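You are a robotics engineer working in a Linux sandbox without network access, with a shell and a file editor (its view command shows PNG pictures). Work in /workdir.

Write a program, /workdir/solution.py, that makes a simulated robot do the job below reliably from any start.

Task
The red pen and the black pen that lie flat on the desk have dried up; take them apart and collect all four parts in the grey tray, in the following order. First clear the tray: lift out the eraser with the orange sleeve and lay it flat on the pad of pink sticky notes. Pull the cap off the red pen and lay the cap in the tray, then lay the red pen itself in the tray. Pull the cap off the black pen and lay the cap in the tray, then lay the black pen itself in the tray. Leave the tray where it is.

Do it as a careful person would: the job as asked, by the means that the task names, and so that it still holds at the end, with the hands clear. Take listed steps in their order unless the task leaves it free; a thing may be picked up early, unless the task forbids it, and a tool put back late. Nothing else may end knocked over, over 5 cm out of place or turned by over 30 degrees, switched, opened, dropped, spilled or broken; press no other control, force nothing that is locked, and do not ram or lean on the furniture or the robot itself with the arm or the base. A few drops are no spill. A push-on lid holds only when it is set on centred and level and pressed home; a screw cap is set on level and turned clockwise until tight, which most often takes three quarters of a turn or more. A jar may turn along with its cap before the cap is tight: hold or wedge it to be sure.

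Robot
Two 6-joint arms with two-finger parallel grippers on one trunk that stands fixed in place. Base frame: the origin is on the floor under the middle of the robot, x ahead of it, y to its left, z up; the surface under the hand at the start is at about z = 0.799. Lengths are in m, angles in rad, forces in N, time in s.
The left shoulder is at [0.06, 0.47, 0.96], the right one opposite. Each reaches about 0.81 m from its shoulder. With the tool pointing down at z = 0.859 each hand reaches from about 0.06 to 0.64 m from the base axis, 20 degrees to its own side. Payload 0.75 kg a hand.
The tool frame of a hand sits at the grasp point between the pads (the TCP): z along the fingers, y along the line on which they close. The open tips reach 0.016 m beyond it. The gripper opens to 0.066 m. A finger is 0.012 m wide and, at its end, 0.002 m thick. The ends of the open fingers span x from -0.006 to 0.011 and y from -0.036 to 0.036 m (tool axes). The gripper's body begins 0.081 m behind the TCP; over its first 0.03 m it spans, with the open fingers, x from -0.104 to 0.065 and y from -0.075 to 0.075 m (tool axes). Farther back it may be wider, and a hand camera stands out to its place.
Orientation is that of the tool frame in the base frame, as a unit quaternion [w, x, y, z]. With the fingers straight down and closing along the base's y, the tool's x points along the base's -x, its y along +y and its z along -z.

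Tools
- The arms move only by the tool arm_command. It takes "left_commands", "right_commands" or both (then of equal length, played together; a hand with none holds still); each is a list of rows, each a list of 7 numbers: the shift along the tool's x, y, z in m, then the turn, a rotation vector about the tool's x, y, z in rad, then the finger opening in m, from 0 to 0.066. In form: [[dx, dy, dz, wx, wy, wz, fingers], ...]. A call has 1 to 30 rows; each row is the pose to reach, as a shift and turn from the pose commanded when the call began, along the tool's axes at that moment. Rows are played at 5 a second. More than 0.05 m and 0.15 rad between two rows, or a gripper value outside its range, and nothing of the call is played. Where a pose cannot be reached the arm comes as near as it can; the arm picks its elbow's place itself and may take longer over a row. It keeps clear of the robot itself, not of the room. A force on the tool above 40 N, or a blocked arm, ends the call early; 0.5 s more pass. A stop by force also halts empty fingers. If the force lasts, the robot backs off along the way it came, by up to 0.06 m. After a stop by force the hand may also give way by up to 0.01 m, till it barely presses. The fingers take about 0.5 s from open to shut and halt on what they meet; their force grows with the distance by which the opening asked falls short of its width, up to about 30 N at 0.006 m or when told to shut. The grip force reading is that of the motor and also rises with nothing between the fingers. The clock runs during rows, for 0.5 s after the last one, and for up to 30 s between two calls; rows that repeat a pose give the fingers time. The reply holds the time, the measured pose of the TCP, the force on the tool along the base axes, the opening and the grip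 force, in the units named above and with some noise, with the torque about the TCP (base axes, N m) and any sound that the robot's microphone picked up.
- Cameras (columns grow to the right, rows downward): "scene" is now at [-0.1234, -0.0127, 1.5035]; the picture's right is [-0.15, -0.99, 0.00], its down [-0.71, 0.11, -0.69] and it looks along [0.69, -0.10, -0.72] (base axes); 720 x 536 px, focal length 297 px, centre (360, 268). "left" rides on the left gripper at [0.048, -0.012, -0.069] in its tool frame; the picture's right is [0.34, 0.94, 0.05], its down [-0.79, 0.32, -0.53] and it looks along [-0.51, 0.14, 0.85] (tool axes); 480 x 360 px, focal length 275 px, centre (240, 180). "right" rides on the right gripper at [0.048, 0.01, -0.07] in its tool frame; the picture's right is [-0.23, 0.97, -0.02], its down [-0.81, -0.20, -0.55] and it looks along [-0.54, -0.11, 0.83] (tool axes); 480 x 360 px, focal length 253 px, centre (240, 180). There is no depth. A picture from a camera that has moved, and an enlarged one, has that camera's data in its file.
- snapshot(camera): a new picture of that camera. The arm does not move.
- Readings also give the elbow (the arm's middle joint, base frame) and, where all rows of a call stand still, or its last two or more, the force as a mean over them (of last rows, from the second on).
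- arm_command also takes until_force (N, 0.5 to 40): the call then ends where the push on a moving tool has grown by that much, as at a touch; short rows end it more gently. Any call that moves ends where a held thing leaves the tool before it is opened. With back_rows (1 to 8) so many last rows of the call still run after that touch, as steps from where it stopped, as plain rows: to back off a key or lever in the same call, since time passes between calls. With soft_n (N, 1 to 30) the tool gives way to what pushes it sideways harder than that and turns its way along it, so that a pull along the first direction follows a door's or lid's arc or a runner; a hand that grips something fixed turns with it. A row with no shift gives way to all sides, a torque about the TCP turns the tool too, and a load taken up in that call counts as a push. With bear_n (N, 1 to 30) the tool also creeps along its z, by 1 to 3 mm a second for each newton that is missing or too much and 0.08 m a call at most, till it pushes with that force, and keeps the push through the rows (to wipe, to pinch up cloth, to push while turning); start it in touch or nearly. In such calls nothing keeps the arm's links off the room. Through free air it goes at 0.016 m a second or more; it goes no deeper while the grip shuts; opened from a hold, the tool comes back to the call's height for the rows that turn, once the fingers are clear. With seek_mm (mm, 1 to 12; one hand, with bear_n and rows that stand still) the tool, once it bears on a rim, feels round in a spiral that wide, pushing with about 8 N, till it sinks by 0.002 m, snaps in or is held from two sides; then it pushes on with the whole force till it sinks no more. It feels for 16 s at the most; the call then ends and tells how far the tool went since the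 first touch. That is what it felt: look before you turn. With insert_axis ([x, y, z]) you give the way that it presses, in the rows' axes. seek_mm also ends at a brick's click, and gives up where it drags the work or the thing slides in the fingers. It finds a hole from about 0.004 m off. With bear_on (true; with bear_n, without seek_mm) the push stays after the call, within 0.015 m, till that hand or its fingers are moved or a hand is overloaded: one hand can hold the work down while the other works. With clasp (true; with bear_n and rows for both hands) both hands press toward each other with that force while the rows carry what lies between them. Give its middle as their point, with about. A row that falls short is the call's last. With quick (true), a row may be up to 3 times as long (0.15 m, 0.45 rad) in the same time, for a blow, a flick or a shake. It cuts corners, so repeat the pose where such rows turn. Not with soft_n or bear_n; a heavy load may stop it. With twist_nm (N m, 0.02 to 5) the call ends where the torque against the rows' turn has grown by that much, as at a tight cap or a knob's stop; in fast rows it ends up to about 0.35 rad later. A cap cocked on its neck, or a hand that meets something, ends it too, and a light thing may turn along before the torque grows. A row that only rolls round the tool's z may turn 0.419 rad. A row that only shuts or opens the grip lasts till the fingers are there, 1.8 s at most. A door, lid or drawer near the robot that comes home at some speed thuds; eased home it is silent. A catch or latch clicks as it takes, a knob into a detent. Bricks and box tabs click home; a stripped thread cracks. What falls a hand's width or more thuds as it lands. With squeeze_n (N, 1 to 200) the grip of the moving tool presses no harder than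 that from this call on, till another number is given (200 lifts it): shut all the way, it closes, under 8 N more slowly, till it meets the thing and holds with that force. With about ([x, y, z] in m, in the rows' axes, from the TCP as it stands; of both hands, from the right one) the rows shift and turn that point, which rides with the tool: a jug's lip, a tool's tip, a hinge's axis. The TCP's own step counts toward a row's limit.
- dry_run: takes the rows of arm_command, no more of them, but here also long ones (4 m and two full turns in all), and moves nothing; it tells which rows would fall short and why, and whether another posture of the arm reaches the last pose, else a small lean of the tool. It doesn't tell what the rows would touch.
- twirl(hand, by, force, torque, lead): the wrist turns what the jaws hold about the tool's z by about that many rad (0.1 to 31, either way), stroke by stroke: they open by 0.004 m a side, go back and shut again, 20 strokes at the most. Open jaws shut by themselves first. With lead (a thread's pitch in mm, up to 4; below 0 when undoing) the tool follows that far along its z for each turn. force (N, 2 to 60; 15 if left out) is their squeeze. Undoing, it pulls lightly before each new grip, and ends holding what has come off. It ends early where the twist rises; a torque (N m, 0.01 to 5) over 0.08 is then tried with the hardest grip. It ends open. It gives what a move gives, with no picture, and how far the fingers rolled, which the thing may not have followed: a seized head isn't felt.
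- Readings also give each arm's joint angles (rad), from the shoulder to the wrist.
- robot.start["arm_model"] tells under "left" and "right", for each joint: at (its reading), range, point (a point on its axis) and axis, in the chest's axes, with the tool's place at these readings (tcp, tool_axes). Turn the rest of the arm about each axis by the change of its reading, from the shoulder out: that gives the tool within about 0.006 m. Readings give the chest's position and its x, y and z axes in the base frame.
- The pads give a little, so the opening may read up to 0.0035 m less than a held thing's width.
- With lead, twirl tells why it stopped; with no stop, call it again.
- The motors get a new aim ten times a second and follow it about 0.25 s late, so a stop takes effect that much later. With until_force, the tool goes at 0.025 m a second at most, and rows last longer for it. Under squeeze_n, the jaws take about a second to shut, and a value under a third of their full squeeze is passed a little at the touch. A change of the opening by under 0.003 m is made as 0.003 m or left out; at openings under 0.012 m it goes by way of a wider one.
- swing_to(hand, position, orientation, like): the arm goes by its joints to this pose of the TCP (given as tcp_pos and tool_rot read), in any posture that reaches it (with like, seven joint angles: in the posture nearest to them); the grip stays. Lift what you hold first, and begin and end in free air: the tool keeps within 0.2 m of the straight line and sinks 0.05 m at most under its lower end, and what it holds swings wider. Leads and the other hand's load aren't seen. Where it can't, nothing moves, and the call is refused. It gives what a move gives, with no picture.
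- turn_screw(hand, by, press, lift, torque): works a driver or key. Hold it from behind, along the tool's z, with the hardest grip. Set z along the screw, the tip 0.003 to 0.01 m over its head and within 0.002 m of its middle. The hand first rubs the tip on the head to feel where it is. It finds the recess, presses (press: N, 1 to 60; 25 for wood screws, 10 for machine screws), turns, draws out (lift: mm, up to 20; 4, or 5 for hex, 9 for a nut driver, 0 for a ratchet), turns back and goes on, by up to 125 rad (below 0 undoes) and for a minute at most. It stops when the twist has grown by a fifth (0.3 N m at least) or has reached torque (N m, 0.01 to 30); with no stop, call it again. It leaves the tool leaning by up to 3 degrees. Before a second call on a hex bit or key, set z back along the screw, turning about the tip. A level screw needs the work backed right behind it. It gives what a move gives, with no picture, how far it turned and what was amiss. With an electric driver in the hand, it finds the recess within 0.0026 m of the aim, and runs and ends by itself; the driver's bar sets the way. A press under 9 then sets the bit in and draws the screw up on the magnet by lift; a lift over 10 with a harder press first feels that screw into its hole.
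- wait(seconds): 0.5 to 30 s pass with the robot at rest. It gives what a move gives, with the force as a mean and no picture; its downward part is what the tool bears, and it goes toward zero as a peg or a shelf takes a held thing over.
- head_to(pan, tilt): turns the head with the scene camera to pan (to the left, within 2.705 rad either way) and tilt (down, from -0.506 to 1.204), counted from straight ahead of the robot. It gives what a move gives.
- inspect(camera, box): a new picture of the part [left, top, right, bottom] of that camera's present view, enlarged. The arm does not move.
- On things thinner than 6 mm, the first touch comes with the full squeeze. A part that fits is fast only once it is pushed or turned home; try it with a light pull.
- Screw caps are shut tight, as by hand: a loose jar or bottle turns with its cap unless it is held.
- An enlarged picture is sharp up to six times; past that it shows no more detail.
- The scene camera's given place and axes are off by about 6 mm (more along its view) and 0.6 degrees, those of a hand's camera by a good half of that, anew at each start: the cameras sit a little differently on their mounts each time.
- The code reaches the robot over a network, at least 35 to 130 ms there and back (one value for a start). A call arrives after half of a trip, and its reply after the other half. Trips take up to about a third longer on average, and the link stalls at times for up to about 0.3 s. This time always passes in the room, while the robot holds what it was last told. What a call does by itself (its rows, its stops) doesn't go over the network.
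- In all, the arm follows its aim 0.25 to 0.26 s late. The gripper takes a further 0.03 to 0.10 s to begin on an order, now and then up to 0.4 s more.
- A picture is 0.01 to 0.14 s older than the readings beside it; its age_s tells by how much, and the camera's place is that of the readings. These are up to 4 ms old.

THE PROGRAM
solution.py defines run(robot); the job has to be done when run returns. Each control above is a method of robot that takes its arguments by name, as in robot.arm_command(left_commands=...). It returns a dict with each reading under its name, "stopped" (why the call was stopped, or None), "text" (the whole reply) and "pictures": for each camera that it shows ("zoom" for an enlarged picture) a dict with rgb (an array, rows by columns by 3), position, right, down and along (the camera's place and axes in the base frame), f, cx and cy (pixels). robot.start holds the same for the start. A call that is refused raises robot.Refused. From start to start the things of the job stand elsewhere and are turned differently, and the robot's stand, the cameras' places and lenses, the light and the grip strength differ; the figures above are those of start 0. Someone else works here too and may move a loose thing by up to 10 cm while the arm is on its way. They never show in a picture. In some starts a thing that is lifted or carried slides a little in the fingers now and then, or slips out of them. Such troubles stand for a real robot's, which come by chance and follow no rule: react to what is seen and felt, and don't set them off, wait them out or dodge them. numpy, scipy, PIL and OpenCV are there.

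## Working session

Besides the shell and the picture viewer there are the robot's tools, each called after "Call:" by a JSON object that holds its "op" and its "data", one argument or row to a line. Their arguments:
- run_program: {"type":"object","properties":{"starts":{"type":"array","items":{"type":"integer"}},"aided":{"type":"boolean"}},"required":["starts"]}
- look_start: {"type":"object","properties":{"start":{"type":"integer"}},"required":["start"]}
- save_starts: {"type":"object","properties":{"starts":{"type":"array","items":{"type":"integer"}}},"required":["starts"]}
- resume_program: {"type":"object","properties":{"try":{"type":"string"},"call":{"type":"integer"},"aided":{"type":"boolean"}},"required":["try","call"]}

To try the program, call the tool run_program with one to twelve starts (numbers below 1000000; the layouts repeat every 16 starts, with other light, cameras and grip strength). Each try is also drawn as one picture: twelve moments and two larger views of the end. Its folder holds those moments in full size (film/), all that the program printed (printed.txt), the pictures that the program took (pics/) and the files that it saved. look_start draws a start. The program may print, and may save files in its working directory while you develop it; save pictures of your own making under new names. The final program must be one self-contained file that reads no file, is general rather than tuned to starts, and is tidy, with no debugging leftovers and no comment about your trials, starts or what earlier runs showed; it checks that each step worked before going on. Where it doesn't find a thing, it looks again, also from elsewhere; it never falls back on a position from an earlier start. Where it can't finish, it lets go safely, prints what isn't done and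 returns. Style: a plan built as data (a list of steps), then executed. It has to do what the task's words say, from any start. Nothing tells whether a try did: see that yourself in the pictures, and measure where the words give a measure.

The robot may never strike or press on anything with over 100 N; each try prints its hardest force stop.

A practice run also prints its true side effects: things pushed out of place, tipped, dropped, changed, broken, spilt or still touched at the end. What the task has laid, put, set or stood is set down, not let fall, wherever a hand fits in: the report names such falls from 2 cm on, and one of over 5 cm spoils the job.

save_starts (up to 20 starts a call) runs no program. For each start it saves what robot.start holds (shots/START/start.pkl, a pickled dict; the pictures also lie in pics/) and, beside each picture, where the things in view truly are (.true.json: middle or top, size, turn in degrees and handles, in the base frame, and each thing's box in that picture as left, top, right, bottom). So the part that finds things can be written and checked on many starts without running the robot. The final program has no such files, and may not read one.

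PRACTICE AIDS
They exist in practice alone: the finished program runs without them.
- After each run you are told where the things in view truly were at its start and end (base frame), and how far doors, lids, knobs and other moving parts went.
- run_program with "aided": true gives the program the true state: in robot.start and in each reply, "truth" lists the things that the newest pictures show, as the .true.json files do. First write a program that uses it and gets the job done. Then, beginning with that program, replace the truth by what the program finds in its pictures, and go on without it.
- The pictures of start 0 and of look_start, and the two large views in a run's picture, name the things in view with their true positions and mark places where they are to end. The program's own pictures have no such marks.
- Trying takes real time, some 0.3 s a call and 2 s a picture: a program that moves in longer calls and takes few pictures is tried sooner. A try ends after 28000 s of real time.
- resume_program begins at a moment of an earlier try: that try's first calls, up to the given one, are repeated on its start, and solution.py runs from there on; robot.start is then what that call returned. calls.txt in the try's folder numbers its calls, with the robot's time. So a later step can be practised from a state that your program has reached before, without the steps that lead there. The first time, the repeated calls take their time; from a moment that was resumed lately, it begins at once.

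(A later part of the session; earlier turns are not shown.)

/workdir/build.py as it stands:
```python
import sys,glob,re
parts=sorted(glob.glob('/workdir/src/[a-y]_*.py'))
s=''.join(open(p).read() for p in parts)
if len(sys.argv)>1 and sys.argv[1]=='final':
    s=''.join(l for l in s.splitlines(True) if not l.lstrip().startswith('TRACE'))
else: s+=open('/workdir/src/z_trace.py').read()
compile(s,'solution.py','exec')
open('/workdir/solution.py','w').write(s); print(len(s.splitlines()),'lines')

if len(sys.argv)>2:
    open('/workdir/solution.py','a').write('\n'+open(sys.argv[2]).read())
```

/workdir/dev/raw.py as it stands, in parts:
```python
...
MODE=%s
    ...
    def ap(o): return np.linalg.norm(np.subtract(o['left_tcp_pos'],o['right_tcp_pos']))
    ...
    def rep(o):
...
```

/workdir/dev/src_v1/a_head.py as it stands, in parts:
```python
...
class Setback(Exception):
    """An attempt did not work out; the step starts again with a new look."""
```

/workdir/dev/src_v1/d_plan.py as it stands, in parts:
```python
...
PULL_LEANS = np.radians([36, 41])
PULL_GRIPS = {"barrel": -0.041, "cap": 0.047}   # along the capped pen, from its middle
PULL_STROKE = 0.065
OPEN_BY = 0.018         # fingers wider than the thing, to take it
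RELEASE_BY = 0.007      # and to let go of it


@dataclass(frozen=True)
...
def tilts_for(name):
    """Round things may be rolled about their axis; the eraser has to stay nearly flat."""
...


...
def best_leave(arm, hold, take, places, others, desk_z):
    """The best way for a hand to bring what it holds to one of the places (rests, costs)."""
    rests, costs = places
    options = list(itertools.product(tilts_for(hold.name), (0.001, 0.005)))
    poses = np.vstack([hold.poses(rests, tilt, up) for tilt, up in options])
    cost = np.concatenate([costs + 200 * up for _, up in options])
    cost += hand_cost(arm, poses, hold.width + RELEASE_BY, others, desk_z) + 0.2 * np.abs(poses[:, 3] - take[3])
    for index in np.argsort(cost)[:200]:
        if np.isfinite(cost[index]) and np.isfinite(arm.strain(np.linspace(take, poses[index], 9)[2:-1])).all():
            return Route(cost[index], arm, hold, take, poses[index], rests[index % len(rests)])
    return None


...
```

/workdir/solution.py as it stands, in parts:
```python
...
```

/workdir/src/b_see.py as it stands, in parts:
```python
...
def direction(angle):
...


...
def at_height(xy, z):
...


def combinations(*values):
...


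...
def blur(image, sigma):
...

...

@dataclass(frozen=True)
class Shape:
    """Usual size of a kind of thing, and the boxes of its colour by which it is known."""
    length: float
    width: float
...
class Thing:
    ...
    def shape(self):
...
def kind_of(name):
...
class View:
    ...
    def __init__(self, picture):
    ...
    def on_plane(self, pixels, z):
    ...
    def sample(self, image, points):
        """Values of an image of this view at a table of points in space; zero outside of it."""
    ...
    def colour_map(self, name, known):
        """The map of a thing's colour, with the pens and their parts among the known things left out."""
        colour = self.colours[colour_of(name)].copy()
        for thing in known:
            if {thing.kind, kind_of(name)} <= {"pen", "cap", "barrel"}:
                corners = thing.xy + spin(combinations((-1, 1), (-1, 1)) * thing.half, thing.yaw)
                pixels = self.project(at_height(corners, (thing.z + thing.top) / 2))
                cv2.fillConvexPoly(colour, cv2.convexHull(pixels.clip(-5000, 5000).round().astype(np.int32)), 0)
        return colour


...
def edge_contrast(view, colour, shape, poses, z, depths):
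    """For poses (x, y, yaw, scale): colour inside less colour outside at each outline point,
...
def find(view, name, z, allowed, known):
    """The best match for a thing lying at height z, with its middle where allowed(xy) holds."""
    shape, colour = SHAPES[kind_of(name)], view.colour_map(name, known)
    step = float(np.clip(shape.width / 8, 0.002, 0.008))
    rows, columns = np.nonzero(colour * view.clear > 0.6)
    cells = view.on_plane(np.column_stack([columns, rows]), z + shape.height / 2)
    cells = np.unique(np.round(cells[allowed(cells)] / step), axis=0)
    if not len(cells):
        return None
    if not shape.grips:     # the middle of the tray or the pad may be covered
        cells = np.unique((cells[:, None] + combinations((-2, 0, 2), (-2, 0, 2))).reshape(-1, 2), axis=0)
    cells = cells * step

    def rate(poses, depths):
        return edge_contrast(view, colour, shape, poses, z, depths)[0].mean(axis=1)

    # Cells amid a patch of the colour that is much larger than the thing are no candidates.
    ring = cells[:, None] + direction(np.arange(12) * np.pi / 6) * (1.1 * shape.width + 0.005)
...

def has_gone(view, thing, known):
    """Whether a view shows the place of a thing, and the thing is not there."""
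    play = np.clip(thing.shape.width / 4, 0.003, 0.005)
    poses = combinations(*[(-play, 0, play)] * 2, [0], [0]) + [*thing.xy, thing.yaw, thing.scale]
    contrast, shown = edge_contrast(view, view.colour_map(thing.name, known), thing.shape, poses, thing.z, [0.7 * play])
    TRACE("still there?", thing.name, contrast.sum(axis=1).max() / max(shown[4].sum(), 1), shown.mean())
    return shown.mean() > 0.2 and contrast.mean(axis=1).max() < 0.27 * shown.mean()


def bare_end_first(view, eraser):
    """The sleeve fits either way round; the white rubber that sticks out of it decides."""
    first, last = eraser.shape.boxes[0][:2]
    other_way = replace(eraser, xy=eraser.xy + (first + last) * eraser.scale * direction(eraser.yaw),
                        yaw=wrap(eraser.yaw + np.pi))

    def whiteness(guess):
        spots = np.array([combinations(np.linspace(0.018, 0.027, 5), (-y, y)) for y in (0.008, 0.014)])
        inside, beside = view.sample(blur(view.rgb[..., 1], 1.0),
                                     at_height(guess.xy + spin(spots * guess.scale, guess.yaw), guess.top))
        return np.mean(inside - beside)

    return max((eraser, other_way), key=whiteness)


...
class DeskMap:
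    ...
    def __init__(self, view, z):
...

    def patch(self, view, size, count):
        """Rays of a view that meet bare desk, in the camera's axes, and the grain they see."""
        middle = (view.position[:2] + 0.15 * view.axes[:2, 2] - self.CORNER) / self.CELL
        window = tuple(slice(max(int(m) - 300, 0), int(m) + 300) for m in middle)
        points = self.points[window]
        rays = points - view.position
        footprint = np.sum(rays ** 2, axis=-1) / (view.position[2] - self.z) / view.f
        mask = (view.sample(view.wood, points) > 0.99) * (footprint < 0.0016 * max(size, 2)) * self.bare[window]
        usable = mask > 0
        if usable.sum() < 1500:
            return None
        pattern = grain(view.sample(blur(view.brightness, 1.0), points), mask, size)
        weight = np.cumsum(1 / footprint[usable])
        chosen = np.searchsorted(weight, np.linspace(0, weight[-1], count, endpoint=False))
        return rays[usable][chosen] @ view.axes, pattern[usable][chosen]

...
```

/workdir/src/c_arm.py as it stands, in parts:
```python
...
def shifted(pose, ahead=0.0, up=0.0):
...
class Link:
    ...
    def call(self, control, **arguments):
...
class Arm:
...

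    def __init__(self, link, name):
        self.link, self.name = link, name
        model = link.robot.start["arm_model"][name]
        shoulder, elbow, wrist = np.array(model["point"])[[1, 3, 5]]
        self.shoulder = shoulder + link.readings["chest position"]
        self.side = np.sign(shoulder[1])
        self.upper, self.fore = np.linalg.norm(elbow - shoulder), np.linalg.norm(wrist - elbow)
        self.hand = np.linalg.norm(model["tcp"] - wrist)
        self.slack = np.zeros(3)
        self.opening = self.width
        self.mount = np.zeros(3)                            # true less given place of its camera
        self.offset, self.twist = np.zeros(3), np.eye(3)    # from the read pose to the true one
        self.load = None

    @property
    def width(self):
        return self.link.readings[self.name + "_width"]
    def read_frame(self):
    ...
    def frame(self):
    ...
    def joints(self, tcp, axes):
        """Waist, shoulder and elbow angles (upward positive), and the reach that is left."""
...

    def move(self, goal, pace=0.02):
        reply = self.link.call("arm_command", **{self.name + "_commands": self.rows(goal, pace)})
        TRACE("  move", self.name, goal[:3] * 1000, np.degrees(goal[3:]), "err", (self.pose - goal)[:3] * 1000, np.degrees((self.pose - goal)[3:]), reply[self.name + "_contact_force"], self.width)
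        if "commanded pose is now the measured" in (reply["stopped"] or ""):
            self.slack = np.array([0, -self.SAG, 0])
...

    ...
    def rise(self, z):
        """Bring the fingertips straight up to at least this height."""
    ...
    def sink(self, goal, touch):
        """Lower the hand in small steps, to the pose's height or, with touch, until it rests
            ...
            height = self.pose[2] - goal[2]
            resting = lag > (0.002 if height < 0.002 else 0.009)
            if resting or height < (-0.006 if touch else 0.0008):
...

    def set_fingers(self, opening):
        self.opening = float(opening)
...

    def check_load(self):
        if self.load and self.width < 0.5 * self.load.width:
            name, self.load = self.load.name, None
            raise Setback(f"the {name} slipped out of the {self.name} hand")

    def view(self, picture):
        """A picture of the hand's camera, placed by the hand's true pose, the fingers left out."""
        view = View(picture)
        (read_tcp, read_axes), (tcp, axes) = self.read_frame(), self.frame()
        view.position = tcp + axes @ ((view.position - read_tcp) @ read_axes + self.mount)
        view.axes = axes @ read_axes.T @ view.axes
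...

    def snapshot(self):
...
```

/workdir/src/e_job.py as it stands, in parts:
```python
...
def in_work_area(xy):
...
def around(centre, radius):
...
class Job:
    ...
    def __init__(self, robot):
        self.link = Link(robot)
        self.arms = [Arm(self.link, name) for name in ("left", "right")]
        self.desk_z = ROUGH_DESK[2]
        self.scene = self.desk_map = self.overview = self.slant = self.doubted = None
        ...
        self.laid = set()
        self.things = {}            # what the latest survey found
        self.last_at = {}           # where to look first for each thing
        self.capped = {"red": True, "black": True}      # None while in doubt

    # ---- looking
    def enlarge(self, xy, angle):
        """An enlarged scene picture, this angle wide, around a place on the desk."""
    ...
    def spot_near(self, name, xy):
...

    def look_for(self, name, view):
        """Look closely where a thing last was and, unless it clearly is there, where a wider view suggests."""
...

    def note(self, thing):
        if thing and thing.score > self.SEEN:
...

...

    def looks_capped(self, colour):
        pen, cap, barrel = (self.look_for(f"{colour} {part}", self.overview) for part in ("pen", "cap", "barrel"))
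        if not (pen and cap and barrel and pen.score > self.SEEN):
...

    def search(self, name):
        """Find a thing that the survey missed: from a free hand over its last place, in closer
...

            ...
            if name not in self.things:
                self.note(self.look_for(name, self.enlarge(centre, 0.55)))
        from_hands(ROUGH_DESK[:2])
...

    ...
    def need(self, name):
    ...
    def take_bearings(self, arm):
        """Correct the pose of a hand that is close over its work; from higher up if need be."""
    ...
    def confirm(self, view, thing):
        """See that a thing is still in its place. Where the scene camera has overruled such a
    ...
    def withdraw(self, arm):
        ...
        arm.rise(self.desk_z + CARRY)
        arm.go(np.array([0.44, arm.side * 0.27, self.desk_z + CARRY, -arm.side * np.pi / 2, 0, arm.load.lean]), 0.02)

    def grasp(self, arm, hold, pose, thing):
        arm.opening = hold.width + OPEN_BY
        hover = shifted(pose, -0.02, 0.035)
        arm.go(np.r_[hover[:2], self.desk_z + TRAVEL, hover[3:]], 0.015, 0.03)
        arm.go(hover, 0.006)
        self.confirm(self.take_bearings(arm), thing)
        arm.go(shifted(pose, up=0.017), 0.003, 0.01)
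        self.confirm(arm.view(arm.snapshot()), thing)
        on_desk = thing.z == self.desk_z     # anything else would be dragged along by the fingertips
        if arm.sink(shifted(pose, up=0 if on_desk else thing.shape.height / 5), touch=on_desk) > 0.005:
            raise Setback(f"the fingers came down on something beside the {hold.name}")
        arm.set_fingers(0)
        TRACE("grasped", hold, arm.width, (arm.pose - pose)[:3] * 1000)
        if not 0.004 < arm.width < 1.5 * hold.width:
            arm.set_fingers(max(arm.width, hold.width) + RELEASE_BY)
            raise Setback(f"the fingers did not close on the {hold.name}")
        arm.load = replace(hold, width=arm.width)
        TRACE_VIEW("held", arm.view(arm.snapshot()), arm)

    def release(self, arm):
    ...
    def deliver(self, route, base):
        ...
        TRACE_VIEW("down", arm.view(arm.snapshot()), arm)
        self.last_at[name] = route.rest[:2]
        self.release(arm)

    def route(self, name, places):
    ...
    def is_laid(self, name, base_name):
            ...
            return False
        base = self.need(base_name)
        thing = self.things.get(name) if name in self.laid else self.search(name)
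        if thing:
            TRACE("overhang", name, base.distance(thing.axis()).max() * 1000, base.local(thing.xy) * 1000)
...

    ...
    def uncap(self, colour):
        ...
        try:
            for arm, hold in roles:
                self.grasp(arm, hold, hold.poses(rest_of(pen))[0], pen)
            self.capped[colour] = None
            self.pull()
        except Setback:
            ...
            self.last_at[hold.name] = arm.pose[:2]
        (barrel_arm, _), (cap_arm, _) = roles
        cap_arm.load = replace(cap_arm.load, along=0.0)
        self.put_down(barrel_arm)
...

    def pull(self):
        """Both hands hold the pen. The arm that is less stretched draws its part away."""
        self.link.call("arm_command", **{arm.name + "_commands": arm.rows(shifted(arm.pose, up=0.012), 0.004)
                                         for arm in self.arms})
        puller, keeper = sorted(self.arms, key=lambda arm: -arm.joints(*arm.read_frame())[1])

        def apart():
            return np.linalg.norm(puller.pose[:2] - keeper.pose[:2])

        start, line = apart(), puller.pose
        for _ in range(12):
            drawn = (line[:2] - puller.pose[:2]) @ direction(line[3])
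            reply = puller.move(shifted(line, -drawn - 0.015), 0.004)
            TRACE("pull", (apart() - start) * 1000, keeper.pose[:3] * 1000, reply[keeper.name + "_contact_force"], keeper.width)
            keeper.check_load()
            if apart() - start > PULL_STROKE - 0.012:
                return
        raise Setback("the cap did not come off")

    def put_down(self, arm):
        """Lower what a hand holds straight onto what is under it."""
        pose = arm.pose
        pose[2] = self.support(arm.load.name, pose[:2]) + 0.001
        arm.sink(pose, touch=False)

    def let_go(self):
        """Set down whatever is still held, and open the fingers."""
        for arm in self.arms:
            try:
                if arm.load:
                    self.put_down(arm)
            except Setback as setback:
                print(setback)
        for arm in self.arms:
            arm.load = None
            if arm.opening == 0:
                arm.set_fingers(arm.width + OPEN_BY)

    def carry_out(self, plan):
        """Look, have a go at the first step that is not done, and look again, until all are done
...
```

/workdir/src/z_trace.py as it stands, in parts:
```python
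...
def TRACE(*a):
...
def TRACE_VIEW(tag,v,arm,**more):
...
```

Call:
{"op": "resume_program", "data": {
  "try": "011_start1",
  "call": 127
}}

```text
start 1: the program ran to its end; ended at 170 s after 16 calls; force stops 2, the hardest at 40 N; side effects: pen red is still touched; pen red/cap is still touched; picture: runs/012_start1/film.png
truly, at the start (base frame, m): eraser middle [0.595, -0.019, 0.813], turned 19.0 degrees; pink sticky notes middle [0.422, 0.062, 0.809], turned -59.0 degrees; red pen middle [0.452, -0.08, 0.809], turned -8.0 degrees; grey stamp tray middle [0.595, -0.019, 0.815], turned 19.0 degrees; grey stamp tray top [0.595, -0.019, 0.808], turned 19.0 degrees; black pen middle [0.381, -0.084, 0.809], turned 12.0 degrees; black pen cap middle [0.392, -0.135, 0.81], turned 12.0 degrees; red pen cap middle [0.446, -0.131, 0.81], turned -8.0 degrees; stamped sheet middle [0.618, -0.332, 0.804], its own corners [[0.518, -0.228, 0.806], [0.518, -0.441, 0.804], [0.722, -0.439, 0.807], [0.717, -0.224, 0.804]], 100% lying open
truly, at the end (base frame, m): eraser middle [0.595, -0.019, 0.813], turned 19.0 degrees; pink sticky notes middle [0.422, 0.062, 0.809], turned -59.0 degrees; red pen middle [0.426, -0.081, 0.816], turned -5.0 degrees; grey stamp tray middle [0.595, -0.019, 0.815], turned 19.0 degrees; grey stamp tray top [0.595, -0.019, 0.808], turned 19.0 degrees; black pen middle [0.388, -0.091, 0.808], turned 14.0 degrees; red pen cap middle [0.422, -0.133, 0.818], turned -5.0 degrees; black pen cap middle [0.4, -0.172, 0.81], turned 13.0 degrees; stamped sheet middle [0.618, -0.332, 0.804], its own corners [[0.518, -0.228, 0.806], [0.518, -0.441, 0.804], [0.722, -0.439, 0.807], [0.717, -0.224, 0.804]], 100% lying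 open; blank white sheet middle [0.574, 0.34, 0.804], its own corners [[0.49, 0.437, 0.807], [0.51, 0.228, 0.808], [0.657, 0.242, 0.804], [0.638, 0.451, 0.804]], 100% lying open; violet ink pad lid middle [0.553, -0.527, 0.816], turned to -0.0 degrees (shut 0.0, open 178.0); violet ink pad middle [0.553, -0.528, 0.809], turned -133.0 degrees; red ink pad lid middle [0.712, 0.287, 0.816], turned to -0.0 degrees (shut 0.0, open 178.0); red ink pad middle [0.713, 0.286, 0.809], turned -39.0 degrees
truly, parts that move: violet ink pad lid turns from 0 (shut) to 178 (open) degrees: -0 at the start, -0 to -0 on the way, -0 at the end; red ink pad lid turns from 0 (shut) to 178 (open) degrees: -0 at the start, -0 to -0 on the way, -0 at the end
0.0 [-0.0491, 0.83] 0.8227 [14.6, -16.7, -5.1] [6.5, 5.8, -8.4] 0.0068 0.0122  
-0.0 [-0.0482, 0.8306] 0.8236 [23.1, -24.5, -5.7] [13.9, 13.1, -9.7] 0.0067 0.0122  
-0.1 [-0.0484, 0.8322] 0.8259 [22.1, -26.9, -5.6] [13.9, 16.4, -10.4] 0.0067 0.0122  
0.2 [-0.0471, 0.8342] 0.8276 [21.6, -29.1, -6.3] [13.8, 17.0, -8.8] 0.0068 0.0122  
0.5 [-0.0473, 0.8357] 0.8292 [20.9, -30.2, -6.0] [14.1, 21.9, -9.0] 0.0067 0.0122  
0.4 [-0.0472, 0.8377] 0.8312 [-5.8, 4.5, -0.1] [-2.8, -1.8, 1.2] 0.0067 0.0122  stopped in row 3 (left hand): the force on the tool passed its limit at 40 N (the readings are from after the stop); the commanded pose is now the measured one
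0.8 [-0.0468, 0.8371] 0.831 [14.0, -15.1, -0.1] [8.1, 8.7, -1.1] 0.0067 0.0122  
0.8 [-0.0474, 0.8348] 0.8295 [20.6, -23.7, -1.8] [7.0, 11.3, -3.4] 0.0067 0.0122  
0.8 [-0.0471, 0.8336] 0.8284 [21.3, -27.0, -3.2] [9.2, 15.3, -5.3] 0.0068 0.0122  
0.8 [-0.047, 0.8326] 0.8276 [20.7, -29.7, -4.8] [11.9, 19.9, -7.1] 0.0068 0.0122  
0.9 [-0.0465, 0.8327] 0.8272 [20.6, -32.1, -4.5] [12.7, 23.4, -7.3] 0.007 0.0122  
1.5 [-0.0461, 0.8338] 0.8276 [-5.6, 6.3, 1.4] [-2.5, -0.1, 1.4] 0.007 0.0122  stopped in row 3 (left hand): the force on the tool passed its limit at 40 N (the readings are from after the stop); the commanded pose is now the measured one
1.6 [-0.0459, 0.8335] 0.8278 [14.0, -15.1, 0.8] [2.7, 4.4, -0.8] 0.0068 0.0122  
1.6 [-0.0463, 0.8319] 0.8268 [17.3, -21.5, -2.5] [6.8, 9.7, -4.7] 0.0068 0.0122  
1.5 [-0.0466, 0.83] 0.8249 [19.3, -24.8, -4.3] [10.2, 15.3, -5.3] 0.0068 0.0122  
1.4 [-0.0462, 0.8295] 0.8245 [20.5, -29.6, -4.5] [11.4, 19.4, -6.3] 0.007 0.0122
```

```bash
cd /workdir && python3 -c "open('solution.py','w').write(open('dev/raw.py').read()%repr('fast'))"
```

```text
(no output)
```

Call:
{"op": "resume_program", "data": {
  "try": "011_start1",
  "call": 127
}}

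```text
start 1: the program ran to its end; ended at 151 s after 1 calls; force stops 1, the hardest at 40 N; side effects: pen red is still touched; pen red/cap is still touched; picture: runs/013_start1/film.png
truly, at the start (base frame, m): eraser middle [0.595, -0.019, 0.813], turned 19.0 degrees; pink sticky notes middle [0.422, 0.062, 0.809], turned -59.0 degrees; red pen middle [0.452, -0.08, 0.809], turned -8.0 degrees; grey stamp tray middle [0.595, -0.019, 0.815], turned 19.0 degrees; grey stamp tray top [0.595, -0.019, 0.808], turned 19.0 degrees; black pen middle [0.381, -0.084, 0.809], turned 12.0 degrees; black pen cap middle [0.392, -0.135, 0.81], turned 12.0 degrees; red pen cap middle [0.446, -0.131, 0.81], turned -8.0 degrees; stamped sheet middle [0.618, -0.332, 0.804], its own corners [[0.518, -0.228, 0.806], [0.518, -0.441, 0.804], [0.722, -0.439, 0.807], [0.717, -0.224, 0.804]], 100% lying open
truly, at the end (base frame, m): eraser middle [0.595, -0.019, 0.813], turned 19.0 degrees; pink sticky notes middle [0.422, 0.062, 0.809], turned -59.0 degrees; red pen middle [0.449, -0.07, 0.824], turned -7.0 degrees; grey stamp tray middle [0.595, -0.019, 0.815], turned 19.0 degrees; grey stamp tray top [0.595, -0.019, 0.808], turned 19.0 degrees; black pen middle [0.388, -0.091, 0.808], turned 14.0 degrees; red pen cap middle [0.441, -0.142, 0.825], turned -7.0 degrees; black pen cap middle [0.4, -0.172, 0.81], turned 13.0 degrees; stamped sheet middle [0.618, -0.332, 0.804], its own corners [[0.518, -0.228, 0.806], [0.518, -0.441, 0.804], [0.722, -0.439, 0.807], [0.717, -0.224, 0.804]], 100% lying open; blank white sheet middle [0.574, 0.34, 0.804], its own corners [[0.49, 0.437, 0.807], [0.51, 0.228, 0.808], [0.657, 0.242, 0.804], [0.638, 0.451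, 0.804]], 100% lying open; violet ink pad lid middle [0.553, -0.527, 0.816], turned to -0.0 degrees (shut 0.0, open 178.0); violet ink pad middle [0.553, -0.528, 0.809], turned -133.0 degrees; red ink pad lid middle [0.712, 0.287, 0.816], turned to -0.0 degrees (shut 0.0, open 178.0); red ink pad middle [0.713, 0.286, 0.809], turned -39.0 degrees
truly, parts that move: violet ink pad lid turns from 0 (shut) to 178 (open) degrees: -0 at the start, -0 to -0 on the way, -0 at the end; red ink pad lid turns from 0 (shut) to 178 (open) degrees: -0 at the start, -0 to -0 on the way, -0 at the end
20.0 [-0.0369, 0.8391] 0.8316 [-18.1, 23.3, 1.0] [-13.5, -16.8, 4.4] 0.0068 0.0123 POP stopped in row 2 (left hand): the force on the tool passed its limit at 40 N (the readings are from after the stop); the commanded pose is now the measured one
```

```bash
cd /workdir && cat >> dev/raw.py <<'EOF'
    if MODE=='two':
        for k in range(16):
            rows=[[*(d*0.002*i),0,0,0,0] for i in (1,2,3)]
            o=robot.arm_command(right_commands=rows); rep(o)
            if ap(o)-s>0.003 or o['stopped']: break
        if 'pop' not in o['text']:
            rows=[[*(d*0.03),0,0,0,0]]
            rep(robot.arm_command(right_commands=rows))
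EOF
python3 -c "open('solution.py','w').write(open('dev/raw.py').read()%repr('two'))"
```

```text
(no output)
```

Call:
{"op": "resume_program", "data": {
  "try": "011_start1",
  "call": 127
}}

```text
start 1: the program ran to its end; ended at 161 s after 9 calls; force stops 0; side effects: pen red is still touched; pen red/cap is still touched; picture: runs/014_start1/film.png
truly, at the start (base frame, m): eraser middle [0.595, -0.019, 0.813], turned 19.0 degrees; pink sticky notes middle [0.422, 0.062, 0.809], turned -59.0 degrees; red pen middle [0.452, -0.08, 0.809], turned -8.0 degrees; grey stamp tray middle [0.595, -0.019, 0.815], turned 19.0 degrees; grey stamp tray top [0.595, -0.019, 0.808], turned 19.0 degrees; black pen middle [0.381, -0.084, 0.809], turned 12.0 degrees; black pen cap middle [0.392, -0.135, 0.81], turned 12.0 degrees; red pen cap middle [0.446, -0.131, 0.81], turned -8.0 degrees; stamped sheet middle [0.618, -0.332, 0.804], its own corners [[0.518, -0.228, 0.806], [0.518, -0.441, 0.804], [0.722, -0.439, 0.807], [0.717, -0.224, 0.804]], 100% lying open
truly, at the end (base frame, m): pink sticky notes middle [0.422, 0.062, 0.809], turned -59.0 degrees; red pen middle [0.457, -0.085, 0.822], turned -5.0 degrees; grey stamp tray middle [0.595, -0.019, 0.815], turned 19.0 degrees; black pen middle [0.388, -0.091, 0.808], turned 14.0 degrees; red pen cap middle [0.444, -0.182, 0.823], turned -8.0 degrees; black pen cap middle [0.4, -0.172, 0.81], turned 13.0 degrees; stamped sheet middle [0.618, -0.332, 0.804], its own corners [[0.518, -0.228, 0.806], [0.518, -0.441, 0.804], [0.722, -0.439, 0.807], [0.717, -0.224, 0.804]], 100% lying open; violet ink pad lid middle [0.553, -0.527, 0.816], turned to -0.0 degrees (shut 0.0, open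 178.0); violet ink pad middle [0.553, -0.528, 0.809], turned -133.0 degrees; blank white sheet middle [0.574, 0.34, 0.804], its own corners [[0.49, 0.437, 0.807], [0.51, 0.228, 0.808], [0.657, 0.242, 0.804], [0.638, 0.451, 0.804]], 100% lying open; red ink pad lid middle [0.712, 0.287, 0.816], turned to -0.0 degrees (shut 0.0, open 178.0); red ink pad middle [0.713, 0.286, 0.809], turned -39.0 degrees
truly, parts that move: violet ink pad lid turns from 0 (shut) to 178 (open) degrees: -0 at the start, -0 to -0 on the way, -0 at the end; red ink pad lid turns from 0 (shut) to 178 (open) degrees: -0 at the start, -0 to -0 on the way, -0 at the end
-0.3 [-0.0499, 0.831] 0.8238 [-3.8, 3.0, -4.7] [15.0, 12.3, -9.0] 0.0068 0.0122  
0.0 [-0.0524, 0.832] 0.825 [-3.3, 0.7, -4.0] [14.3, 15.1, -9.3] 0.0067 0.0122  
-0.2 [-0.0555, 0.8332] 0.8269 [4.4, -9.7, -4.9] [14.7, 17.7, -9.1] 0.0067 0.0122  
0.2 [-0.0582, 0.8339] 0.8276 [12.7, -20.3, -4.5] [13.8, 19.7, -9.7] 0.0067 0.0122  
0.5 [-0.0612, 0.8346] 0.8286 [11.5, -21.8, -4.6] [14.7, 22.8, -9.3] 0.0068 0.0122  
0.5 [-0.0638, 0.8363] 0.8306 [10.1, -22.5, -4.5] [13.6, 24.9, -9.8] 0.0067 0.0122  
0.7 [-0.066, 0.8375] 0.8323 [8.3, -22.8, -4.6] [13.7, 27.5, -9.7] 0.0068 0.0122  
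0.8 [-0.0683, 0.8388] 0.8335 [5.8, -22.9, -4.2] [13.4, 29.2, -8.9] 0.0068 0.0122  
46.3 [-0.0515, 0.837] 0.8297 [13.3, -13.4, -4.0] [14.1, 8.1, -8.1] 0.0067 0.0122 POP
```

```bash
cd /workdir && cat > dev/ed.py <<'EOF'
def sub(p,a,b,c=1):
    s=open(p).read(); assert a in s,(p,a); open(p,'w').write(s.replace(a,b,c))
def between(p,a,b,new):
    s=open(p).read(); i=s.index(a); j=s.index(b,i) if b else len(s); open(p,'w').write(s[:i]+new+s[j:])
A,B,C,D,E,Z=['/workdir/src/'+n+'.py' for n in 'a_head b_see c_arm d_plan e_job z_trace'.split()]
EOF
PYTHONPATH=dev python3 - <<'EOF'
from ed import *
# --- has_gone logging
between(B,'def has_gone','def bare_end_first','''def has_gone(view, thing, known):
    """Whether a view shows the place of a thing, and the thing is not there."""
    play = np.clip(thing.shape.width / 4, 0.0035, 0.005)
    poses = combinations(*[np.linspace(-play, play, 5)] * 2, [0], [0]) + [*thing.xy, thing.yaw, thing.scale]
    contrast, shown = edge_contrast(view, view.colour_map(thing.name, known), thing.shape, poses, thing.z, [play])
    TRACE("still there?", thing.name, contrast.mean(axis=1).max() / max(shown.mean(), 0.01), shown.mean())
    TRACE_VIEW("check", view, None, thing=vars(thing))
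    return shown.mean() > 0.2 and contrast.mean(axis=1).max() < 0.15 * shown.mean()


''')
# --- arm
sub(C,'''    def __init__(self, link, name):
        self.link, self.name = link, name''','''    def __init__(self, link, name, last_at):
        self.link, self.name, self.last_at = link, name, last_at''')
sub(C,'''        self.load = None

    @property
    def width''','''        self.has_touched = False
        self.load = None

    @property
    def width''')
sub(C,'resting = lag > (0.002 if height < 0.002 else 0.009)','resting = lag > np.clip(0.7 * height, 0.002, 0.01)')
sub(C,'''    def move(self, goal''','''    def rows_back(self, step, count):
        """Rows that draw the hand straight back along its heading."""
        back = at_height(-direction(self.pose[3]), 0.0) @ self.read_frame()[1]
        return [[*(back * step * (row + 1)).tolist(), 0.0, 0.0, 0.0, self.opening] for row in range(count)]

    def move(self, goal''')
sub(C,'''    def set_fingers(''','''    def learn_height(self, error):
        """The fingertips touch the desk while they seem to be this far above it."""
        self.mount = self.mount + error * UP @ self.frame()[1]
        self.offset = self.offset - error * UP
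        self.has_touched = True

    def set_fingers(''')
between(C,'    def check_load','    def view(','''    def check_load(self):
        """Keep track of where the load is, and notice when it has left the fingers."""
        load = self.load
        if load:
            self.last_at[load.name] = self.pose[:2] - load.along * direction(self.pose[3] - load.skew)
            if self.width < 0.5 * load.width:
                self.load = None
                raise Setback(f"the {load.name} slipped out of the {self.name} hand")

''')
# --- plan
sub(D,'''    options = list(itertools.product(tilts_for(hold.name), (0.001, 0.005)))
    poses = np.vstack([hold.poses(rests, tilt, up) for tilt, up in options])
    cost = np.concatenate([costs + 200 * up for _, up in options])''','''    options = list(itertools.product(tilts_for(hold.name), (0, 0.003)))
    poses = np.vstack([hold.poses(rests, tilt, CLEAR + up + abs(np.sin(tilt)) * (hold.width + RELEASE_BY) / 2)
                       for tilt, up in options])
    cost = np.concatenate([costs + 250 * up for _, up in options])''')
sub(D,'''RELEASE_BY = 0.007      # and to let go of it
''','''RELEASE_BY = 0.007      # and to let go of it
CLEAR = 0.0025          # fingertips over the tray's floor or the pad, which they would drag along
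''')
sub(D,'{"barrel": -0.041, "cap": 0.047}','{"barrel": -0.039, "cap": 0.045}')
# --- job
sub(E,'''        self.arms = [Arm(self.link, name) for name in ("left", "right")]
''','''        self.last_at = {}           # where to look first for each thing
        self.arms = [Arm(self.link, name, self.last_at) for name in ("left", "right")]
''')
sub(E,'''        self.things = {}            # what the latest survey found
        self.last_at = {}           # where to look first for each thing
''','''        self.things = {}            # what the latest survey found
        self.first = None           # the first survey's overview and things
''')
between(E,'    def look_for','    def note(','''    def area(self, name, radius):
        """Where a thing may be: this near its last place, and not where something else has had
        its colour from the start."""
        if not self.first or name not in self.last_at or kind_of(name) not in PEN_KINDS:
            return in_work_area
        view, things = self.first
        clutter = cv2.dilate(blur(view.colour_map(name, things), 1.5), np.ones((7, 7)))
        return lambda xy: (in_work_area(xy) & around(self.last_at[name], radius)(xy)
                           & (view.sample(clutter, at_height(xy[:, None], self.desk_z + 0.005))[:, 0] < 0.4))

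    def look_for(self, name, view, radius=0.16):
        """Look closely where a thing last was and, unless it clearly is there, where a wider view suggests."""
        found = [name in self.last_at and self.spot_near(name, self.last_at[name])]
        if not (found[0] and found[0].score > (self.SEEN if name in self.laid else self.SURE)):
            rough = self.spot(view, name, self.area(name, radius), self.desk_z)
            found.append(rough and self.spot_near(name, rough.xy))
        return max(filter(None, found), key=lambda thing: thing.score, default=None)

''')
sub(B,'{thing.kind, kind_of(name)} <= {"pen", "cap", "barrel"}','{thing.kind, kind_of(name)} <= PEN_KINDS')
sub(B,'''

@dataclass(frozen=True)
class Thing''','''PEN_KINDS = {"pen", "cap", "barrel"}


@dataclass(frozen=True)
class Thing''')
sub(B,'''    cells = view.on_plane(np.column_stack([columns, rows]), z + shape.height / 2)
    cells = np.unique(np.round(cells[allowed(cells)] / step), axis=0)
    if not len(cells):
        return None
''','''    cells = view.on_plane(np.column_stack([columns, rows]), z + shape.height / 2)
    if not len(cells) or not allowed(cells).any():
        return None
    cells = np.unique(np.round(cells[allowed(cells)] / step), axis=0)
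''')
sub(E,'''
    def looks_capped''','''        self.first = self.first or (self.overview, list(self.things.values()))

    def looks_capped''')
sub(E,'self.look_for(name, self.enlarge(centre, 0.55))','self.look_for(name, self.enlarge(centre, 0.55), np.inf)')
sub(E,'''        arm.go(np.array([0.44, arm.side * 0.27, self.desk_z + CARRY, -arm.side * np.pi / 2, 0, arm.load.lean]), 0.02)
''','''        spots = combinations([0.41], arm.side * np.linspace(0.45, 0.25, 5))
        spot = max(spots, key=lambda xy: min(self.desk_map.bare_share(xy, 0.06), 0.85))
        arm.go(np.r_[spot, self.desk_z + CARRY, -arm.side * np.pi / 2, 0, arm.load.lean], 0.02)

    def approach(self, arm, pose):
        """Bring an empty hand close over a pose, and give its view from there."""
        hover = shifted(pose, -0.02, 0.035)
        arm.rise(self.desk_z + TRAVEL)
        arm.go(np.r_[hover[:2], self.desk_z + TRAVEL, hover[3:]], 0.015, 0.03)
        arm.go(hover, 0.006)
        return self.take_bearings(arm)

    def touch_desk(self, arm):
        """Learn the exact height of the fingertips by a light touch on a bare spot."""
        spots = combinations(np.linspace(0.5, 0.34, 5), arm.side * np.linspace(0.05, 0.3, 6))
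        spot = max(spots, key=lambda xy: self.desk_map.bare_share(xy, 0.05))
        pose = np.r_[spot, self.desk_z, -arm.side * np.pi / 2, 0, 0.55]
        arm.opening = 0.02
        self.approach(arm, pose)
        error = arm.sink(pose, touch=True)
        TRACE("touched", arm.name, error * 1000)
        arm.learn_height(error if abs(error) < 0.005 else 0.0)
''')
sub(B,'''    def patch(self''','''    def bare_share(self, xy, reach):
        low, high = (np.maximum((xy + sign * reach - self.CORNER) / self.CELL, 0).astype(int) for sign in (-1, 1))
        return self.bare[low[0]:high[0], low[1]:high[1]].mean()

    def patch(self''')
between(E,'    def grasp(','        arm.load = replace(hold','''    def grasp(self, arm, hold, pose, thing):
        on_desk = thing.z == self.desk_z
        if not (on_desk or arm.has_touched):
            self.touch_desk(arm)
        arm.opening = hold.width + OPEN_BY
        self.confirm(self.approach(arm, pose), thing)
        arm.go(shifted(pose, up=0.017), 0.003, 0.01)
        self.confirm(arm.view(arm.snapshot()), thing)
        error = arm.sink(shifted(pose, up=0 if on_desk else CLEAR), touch=on_desk)
        if error > 0.005:
            raise Setback(f"the fingers came down on something beside the {hold.name}")
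        arm.set_fingers(0)
        TRACE("grasped", hold, arm.width, self.link.readings[arm.name + "_gripper_force"], error * 1000, (arm.pose - pose)[:3] * 1000)
        if not 0.004 < arm.width < 1.5 * hold.width:
            arm.set_fingers(max(arm.width, hold.width) + RELEASE_BY)
            raise Setback(f"the fingers did not close on the {hold.name}")
        if on_desk:
            arm.learn_height(error)
''')
sub(E,'''        self.last_at[name] = route.rest[:2]
''','')
sub(E,'''        base = self.need(base_name)
        thing = self.things.get(name) if name in self.laid else self.search(name)
''','''        if name in self.laid and not {name, base_name} <= self.things.keys():
            return True
        base, thing = self.need(base_name), self.search(name)
''')
sub(E,'''        for arm, hold in roles:
            self.last_at[hold.name] = arm.pose[:2]
        (barrel_arm, _), (cap_arm, _) = roles
''','''        (barrel_arm, _), (cap_arm, _) = roles
''')
between(E,'    def pull(self','    def put_down','''    def pull(self):
        """Both hands hold the pen. They lift it, and the arm that is less stretched draws its part
        away, without corrections on the way: these would work the pen loose in the fingers."""
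        for _ in range(3):
            if min(arm.pose[2] for arm in self.arms) < self.desk_z + 0.006:
                self.move_both({arm: arm.rows(shifted(arm.pose, up=self.desk_z + 0.01 - arm.pose[2]), 0.05)
                                for arm in self.arms})
        puller, keeper = sorted(self.arms, key=lambda arm: -arm.joints(*arm.read_frame())[1])
        start = np.linalg.norm(puller.pose[:2] - keeper.pose[:2])

        def drawn():
            return np.linalg.norm(puller.pose[:2] - keeper.pose[:2]) - start

        for _ in range(20):
            reply = self.move_both({puller: puller.rows_back(0.002, 3)})
            TRACE("pull", drawn() * 1000, keeper.pose[:3] * 1000, puller.pose[2] * 1000, reply[keeper.name + "_contact_force"], reply[puller.name + "_contact_force"])
            if reply["stopped"] or drawn() > 0.008 or "pop" in reply["text"]:
                break
        if "pop" not in reply["text"]:
            self.ease(puller, keeper)
            raise Setback("the cap did not come off")
        if drawn() < PULL_STROKE - 0.012:
            puller.go(shifted(puller.pose, drawn() - PULL_STROKE + 0.008), 0.008, 0.005)

    def ease(self, puller, keeper):
        """Take the tension out of a pull: go ahead until the other hand stops springing back."""
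        for _ in range(12):
            force = self.link.readings[puller.name + "_contact_force"]
            if force[:2] @ direction(puller.pose[3]) < 2:
                return
            self.move_both({puller: puller.rows_back(-0.002, 3)})

    def move_both(self, rows):
        reply = self.link.call("arm_command", **{arm.name + "_commands": rows[arm] for arm in rows})
        for arm in self.arms:
            arm.check_load()
        return reply

''')
EOF
python3 build.py
```

```text
1337 lines
```

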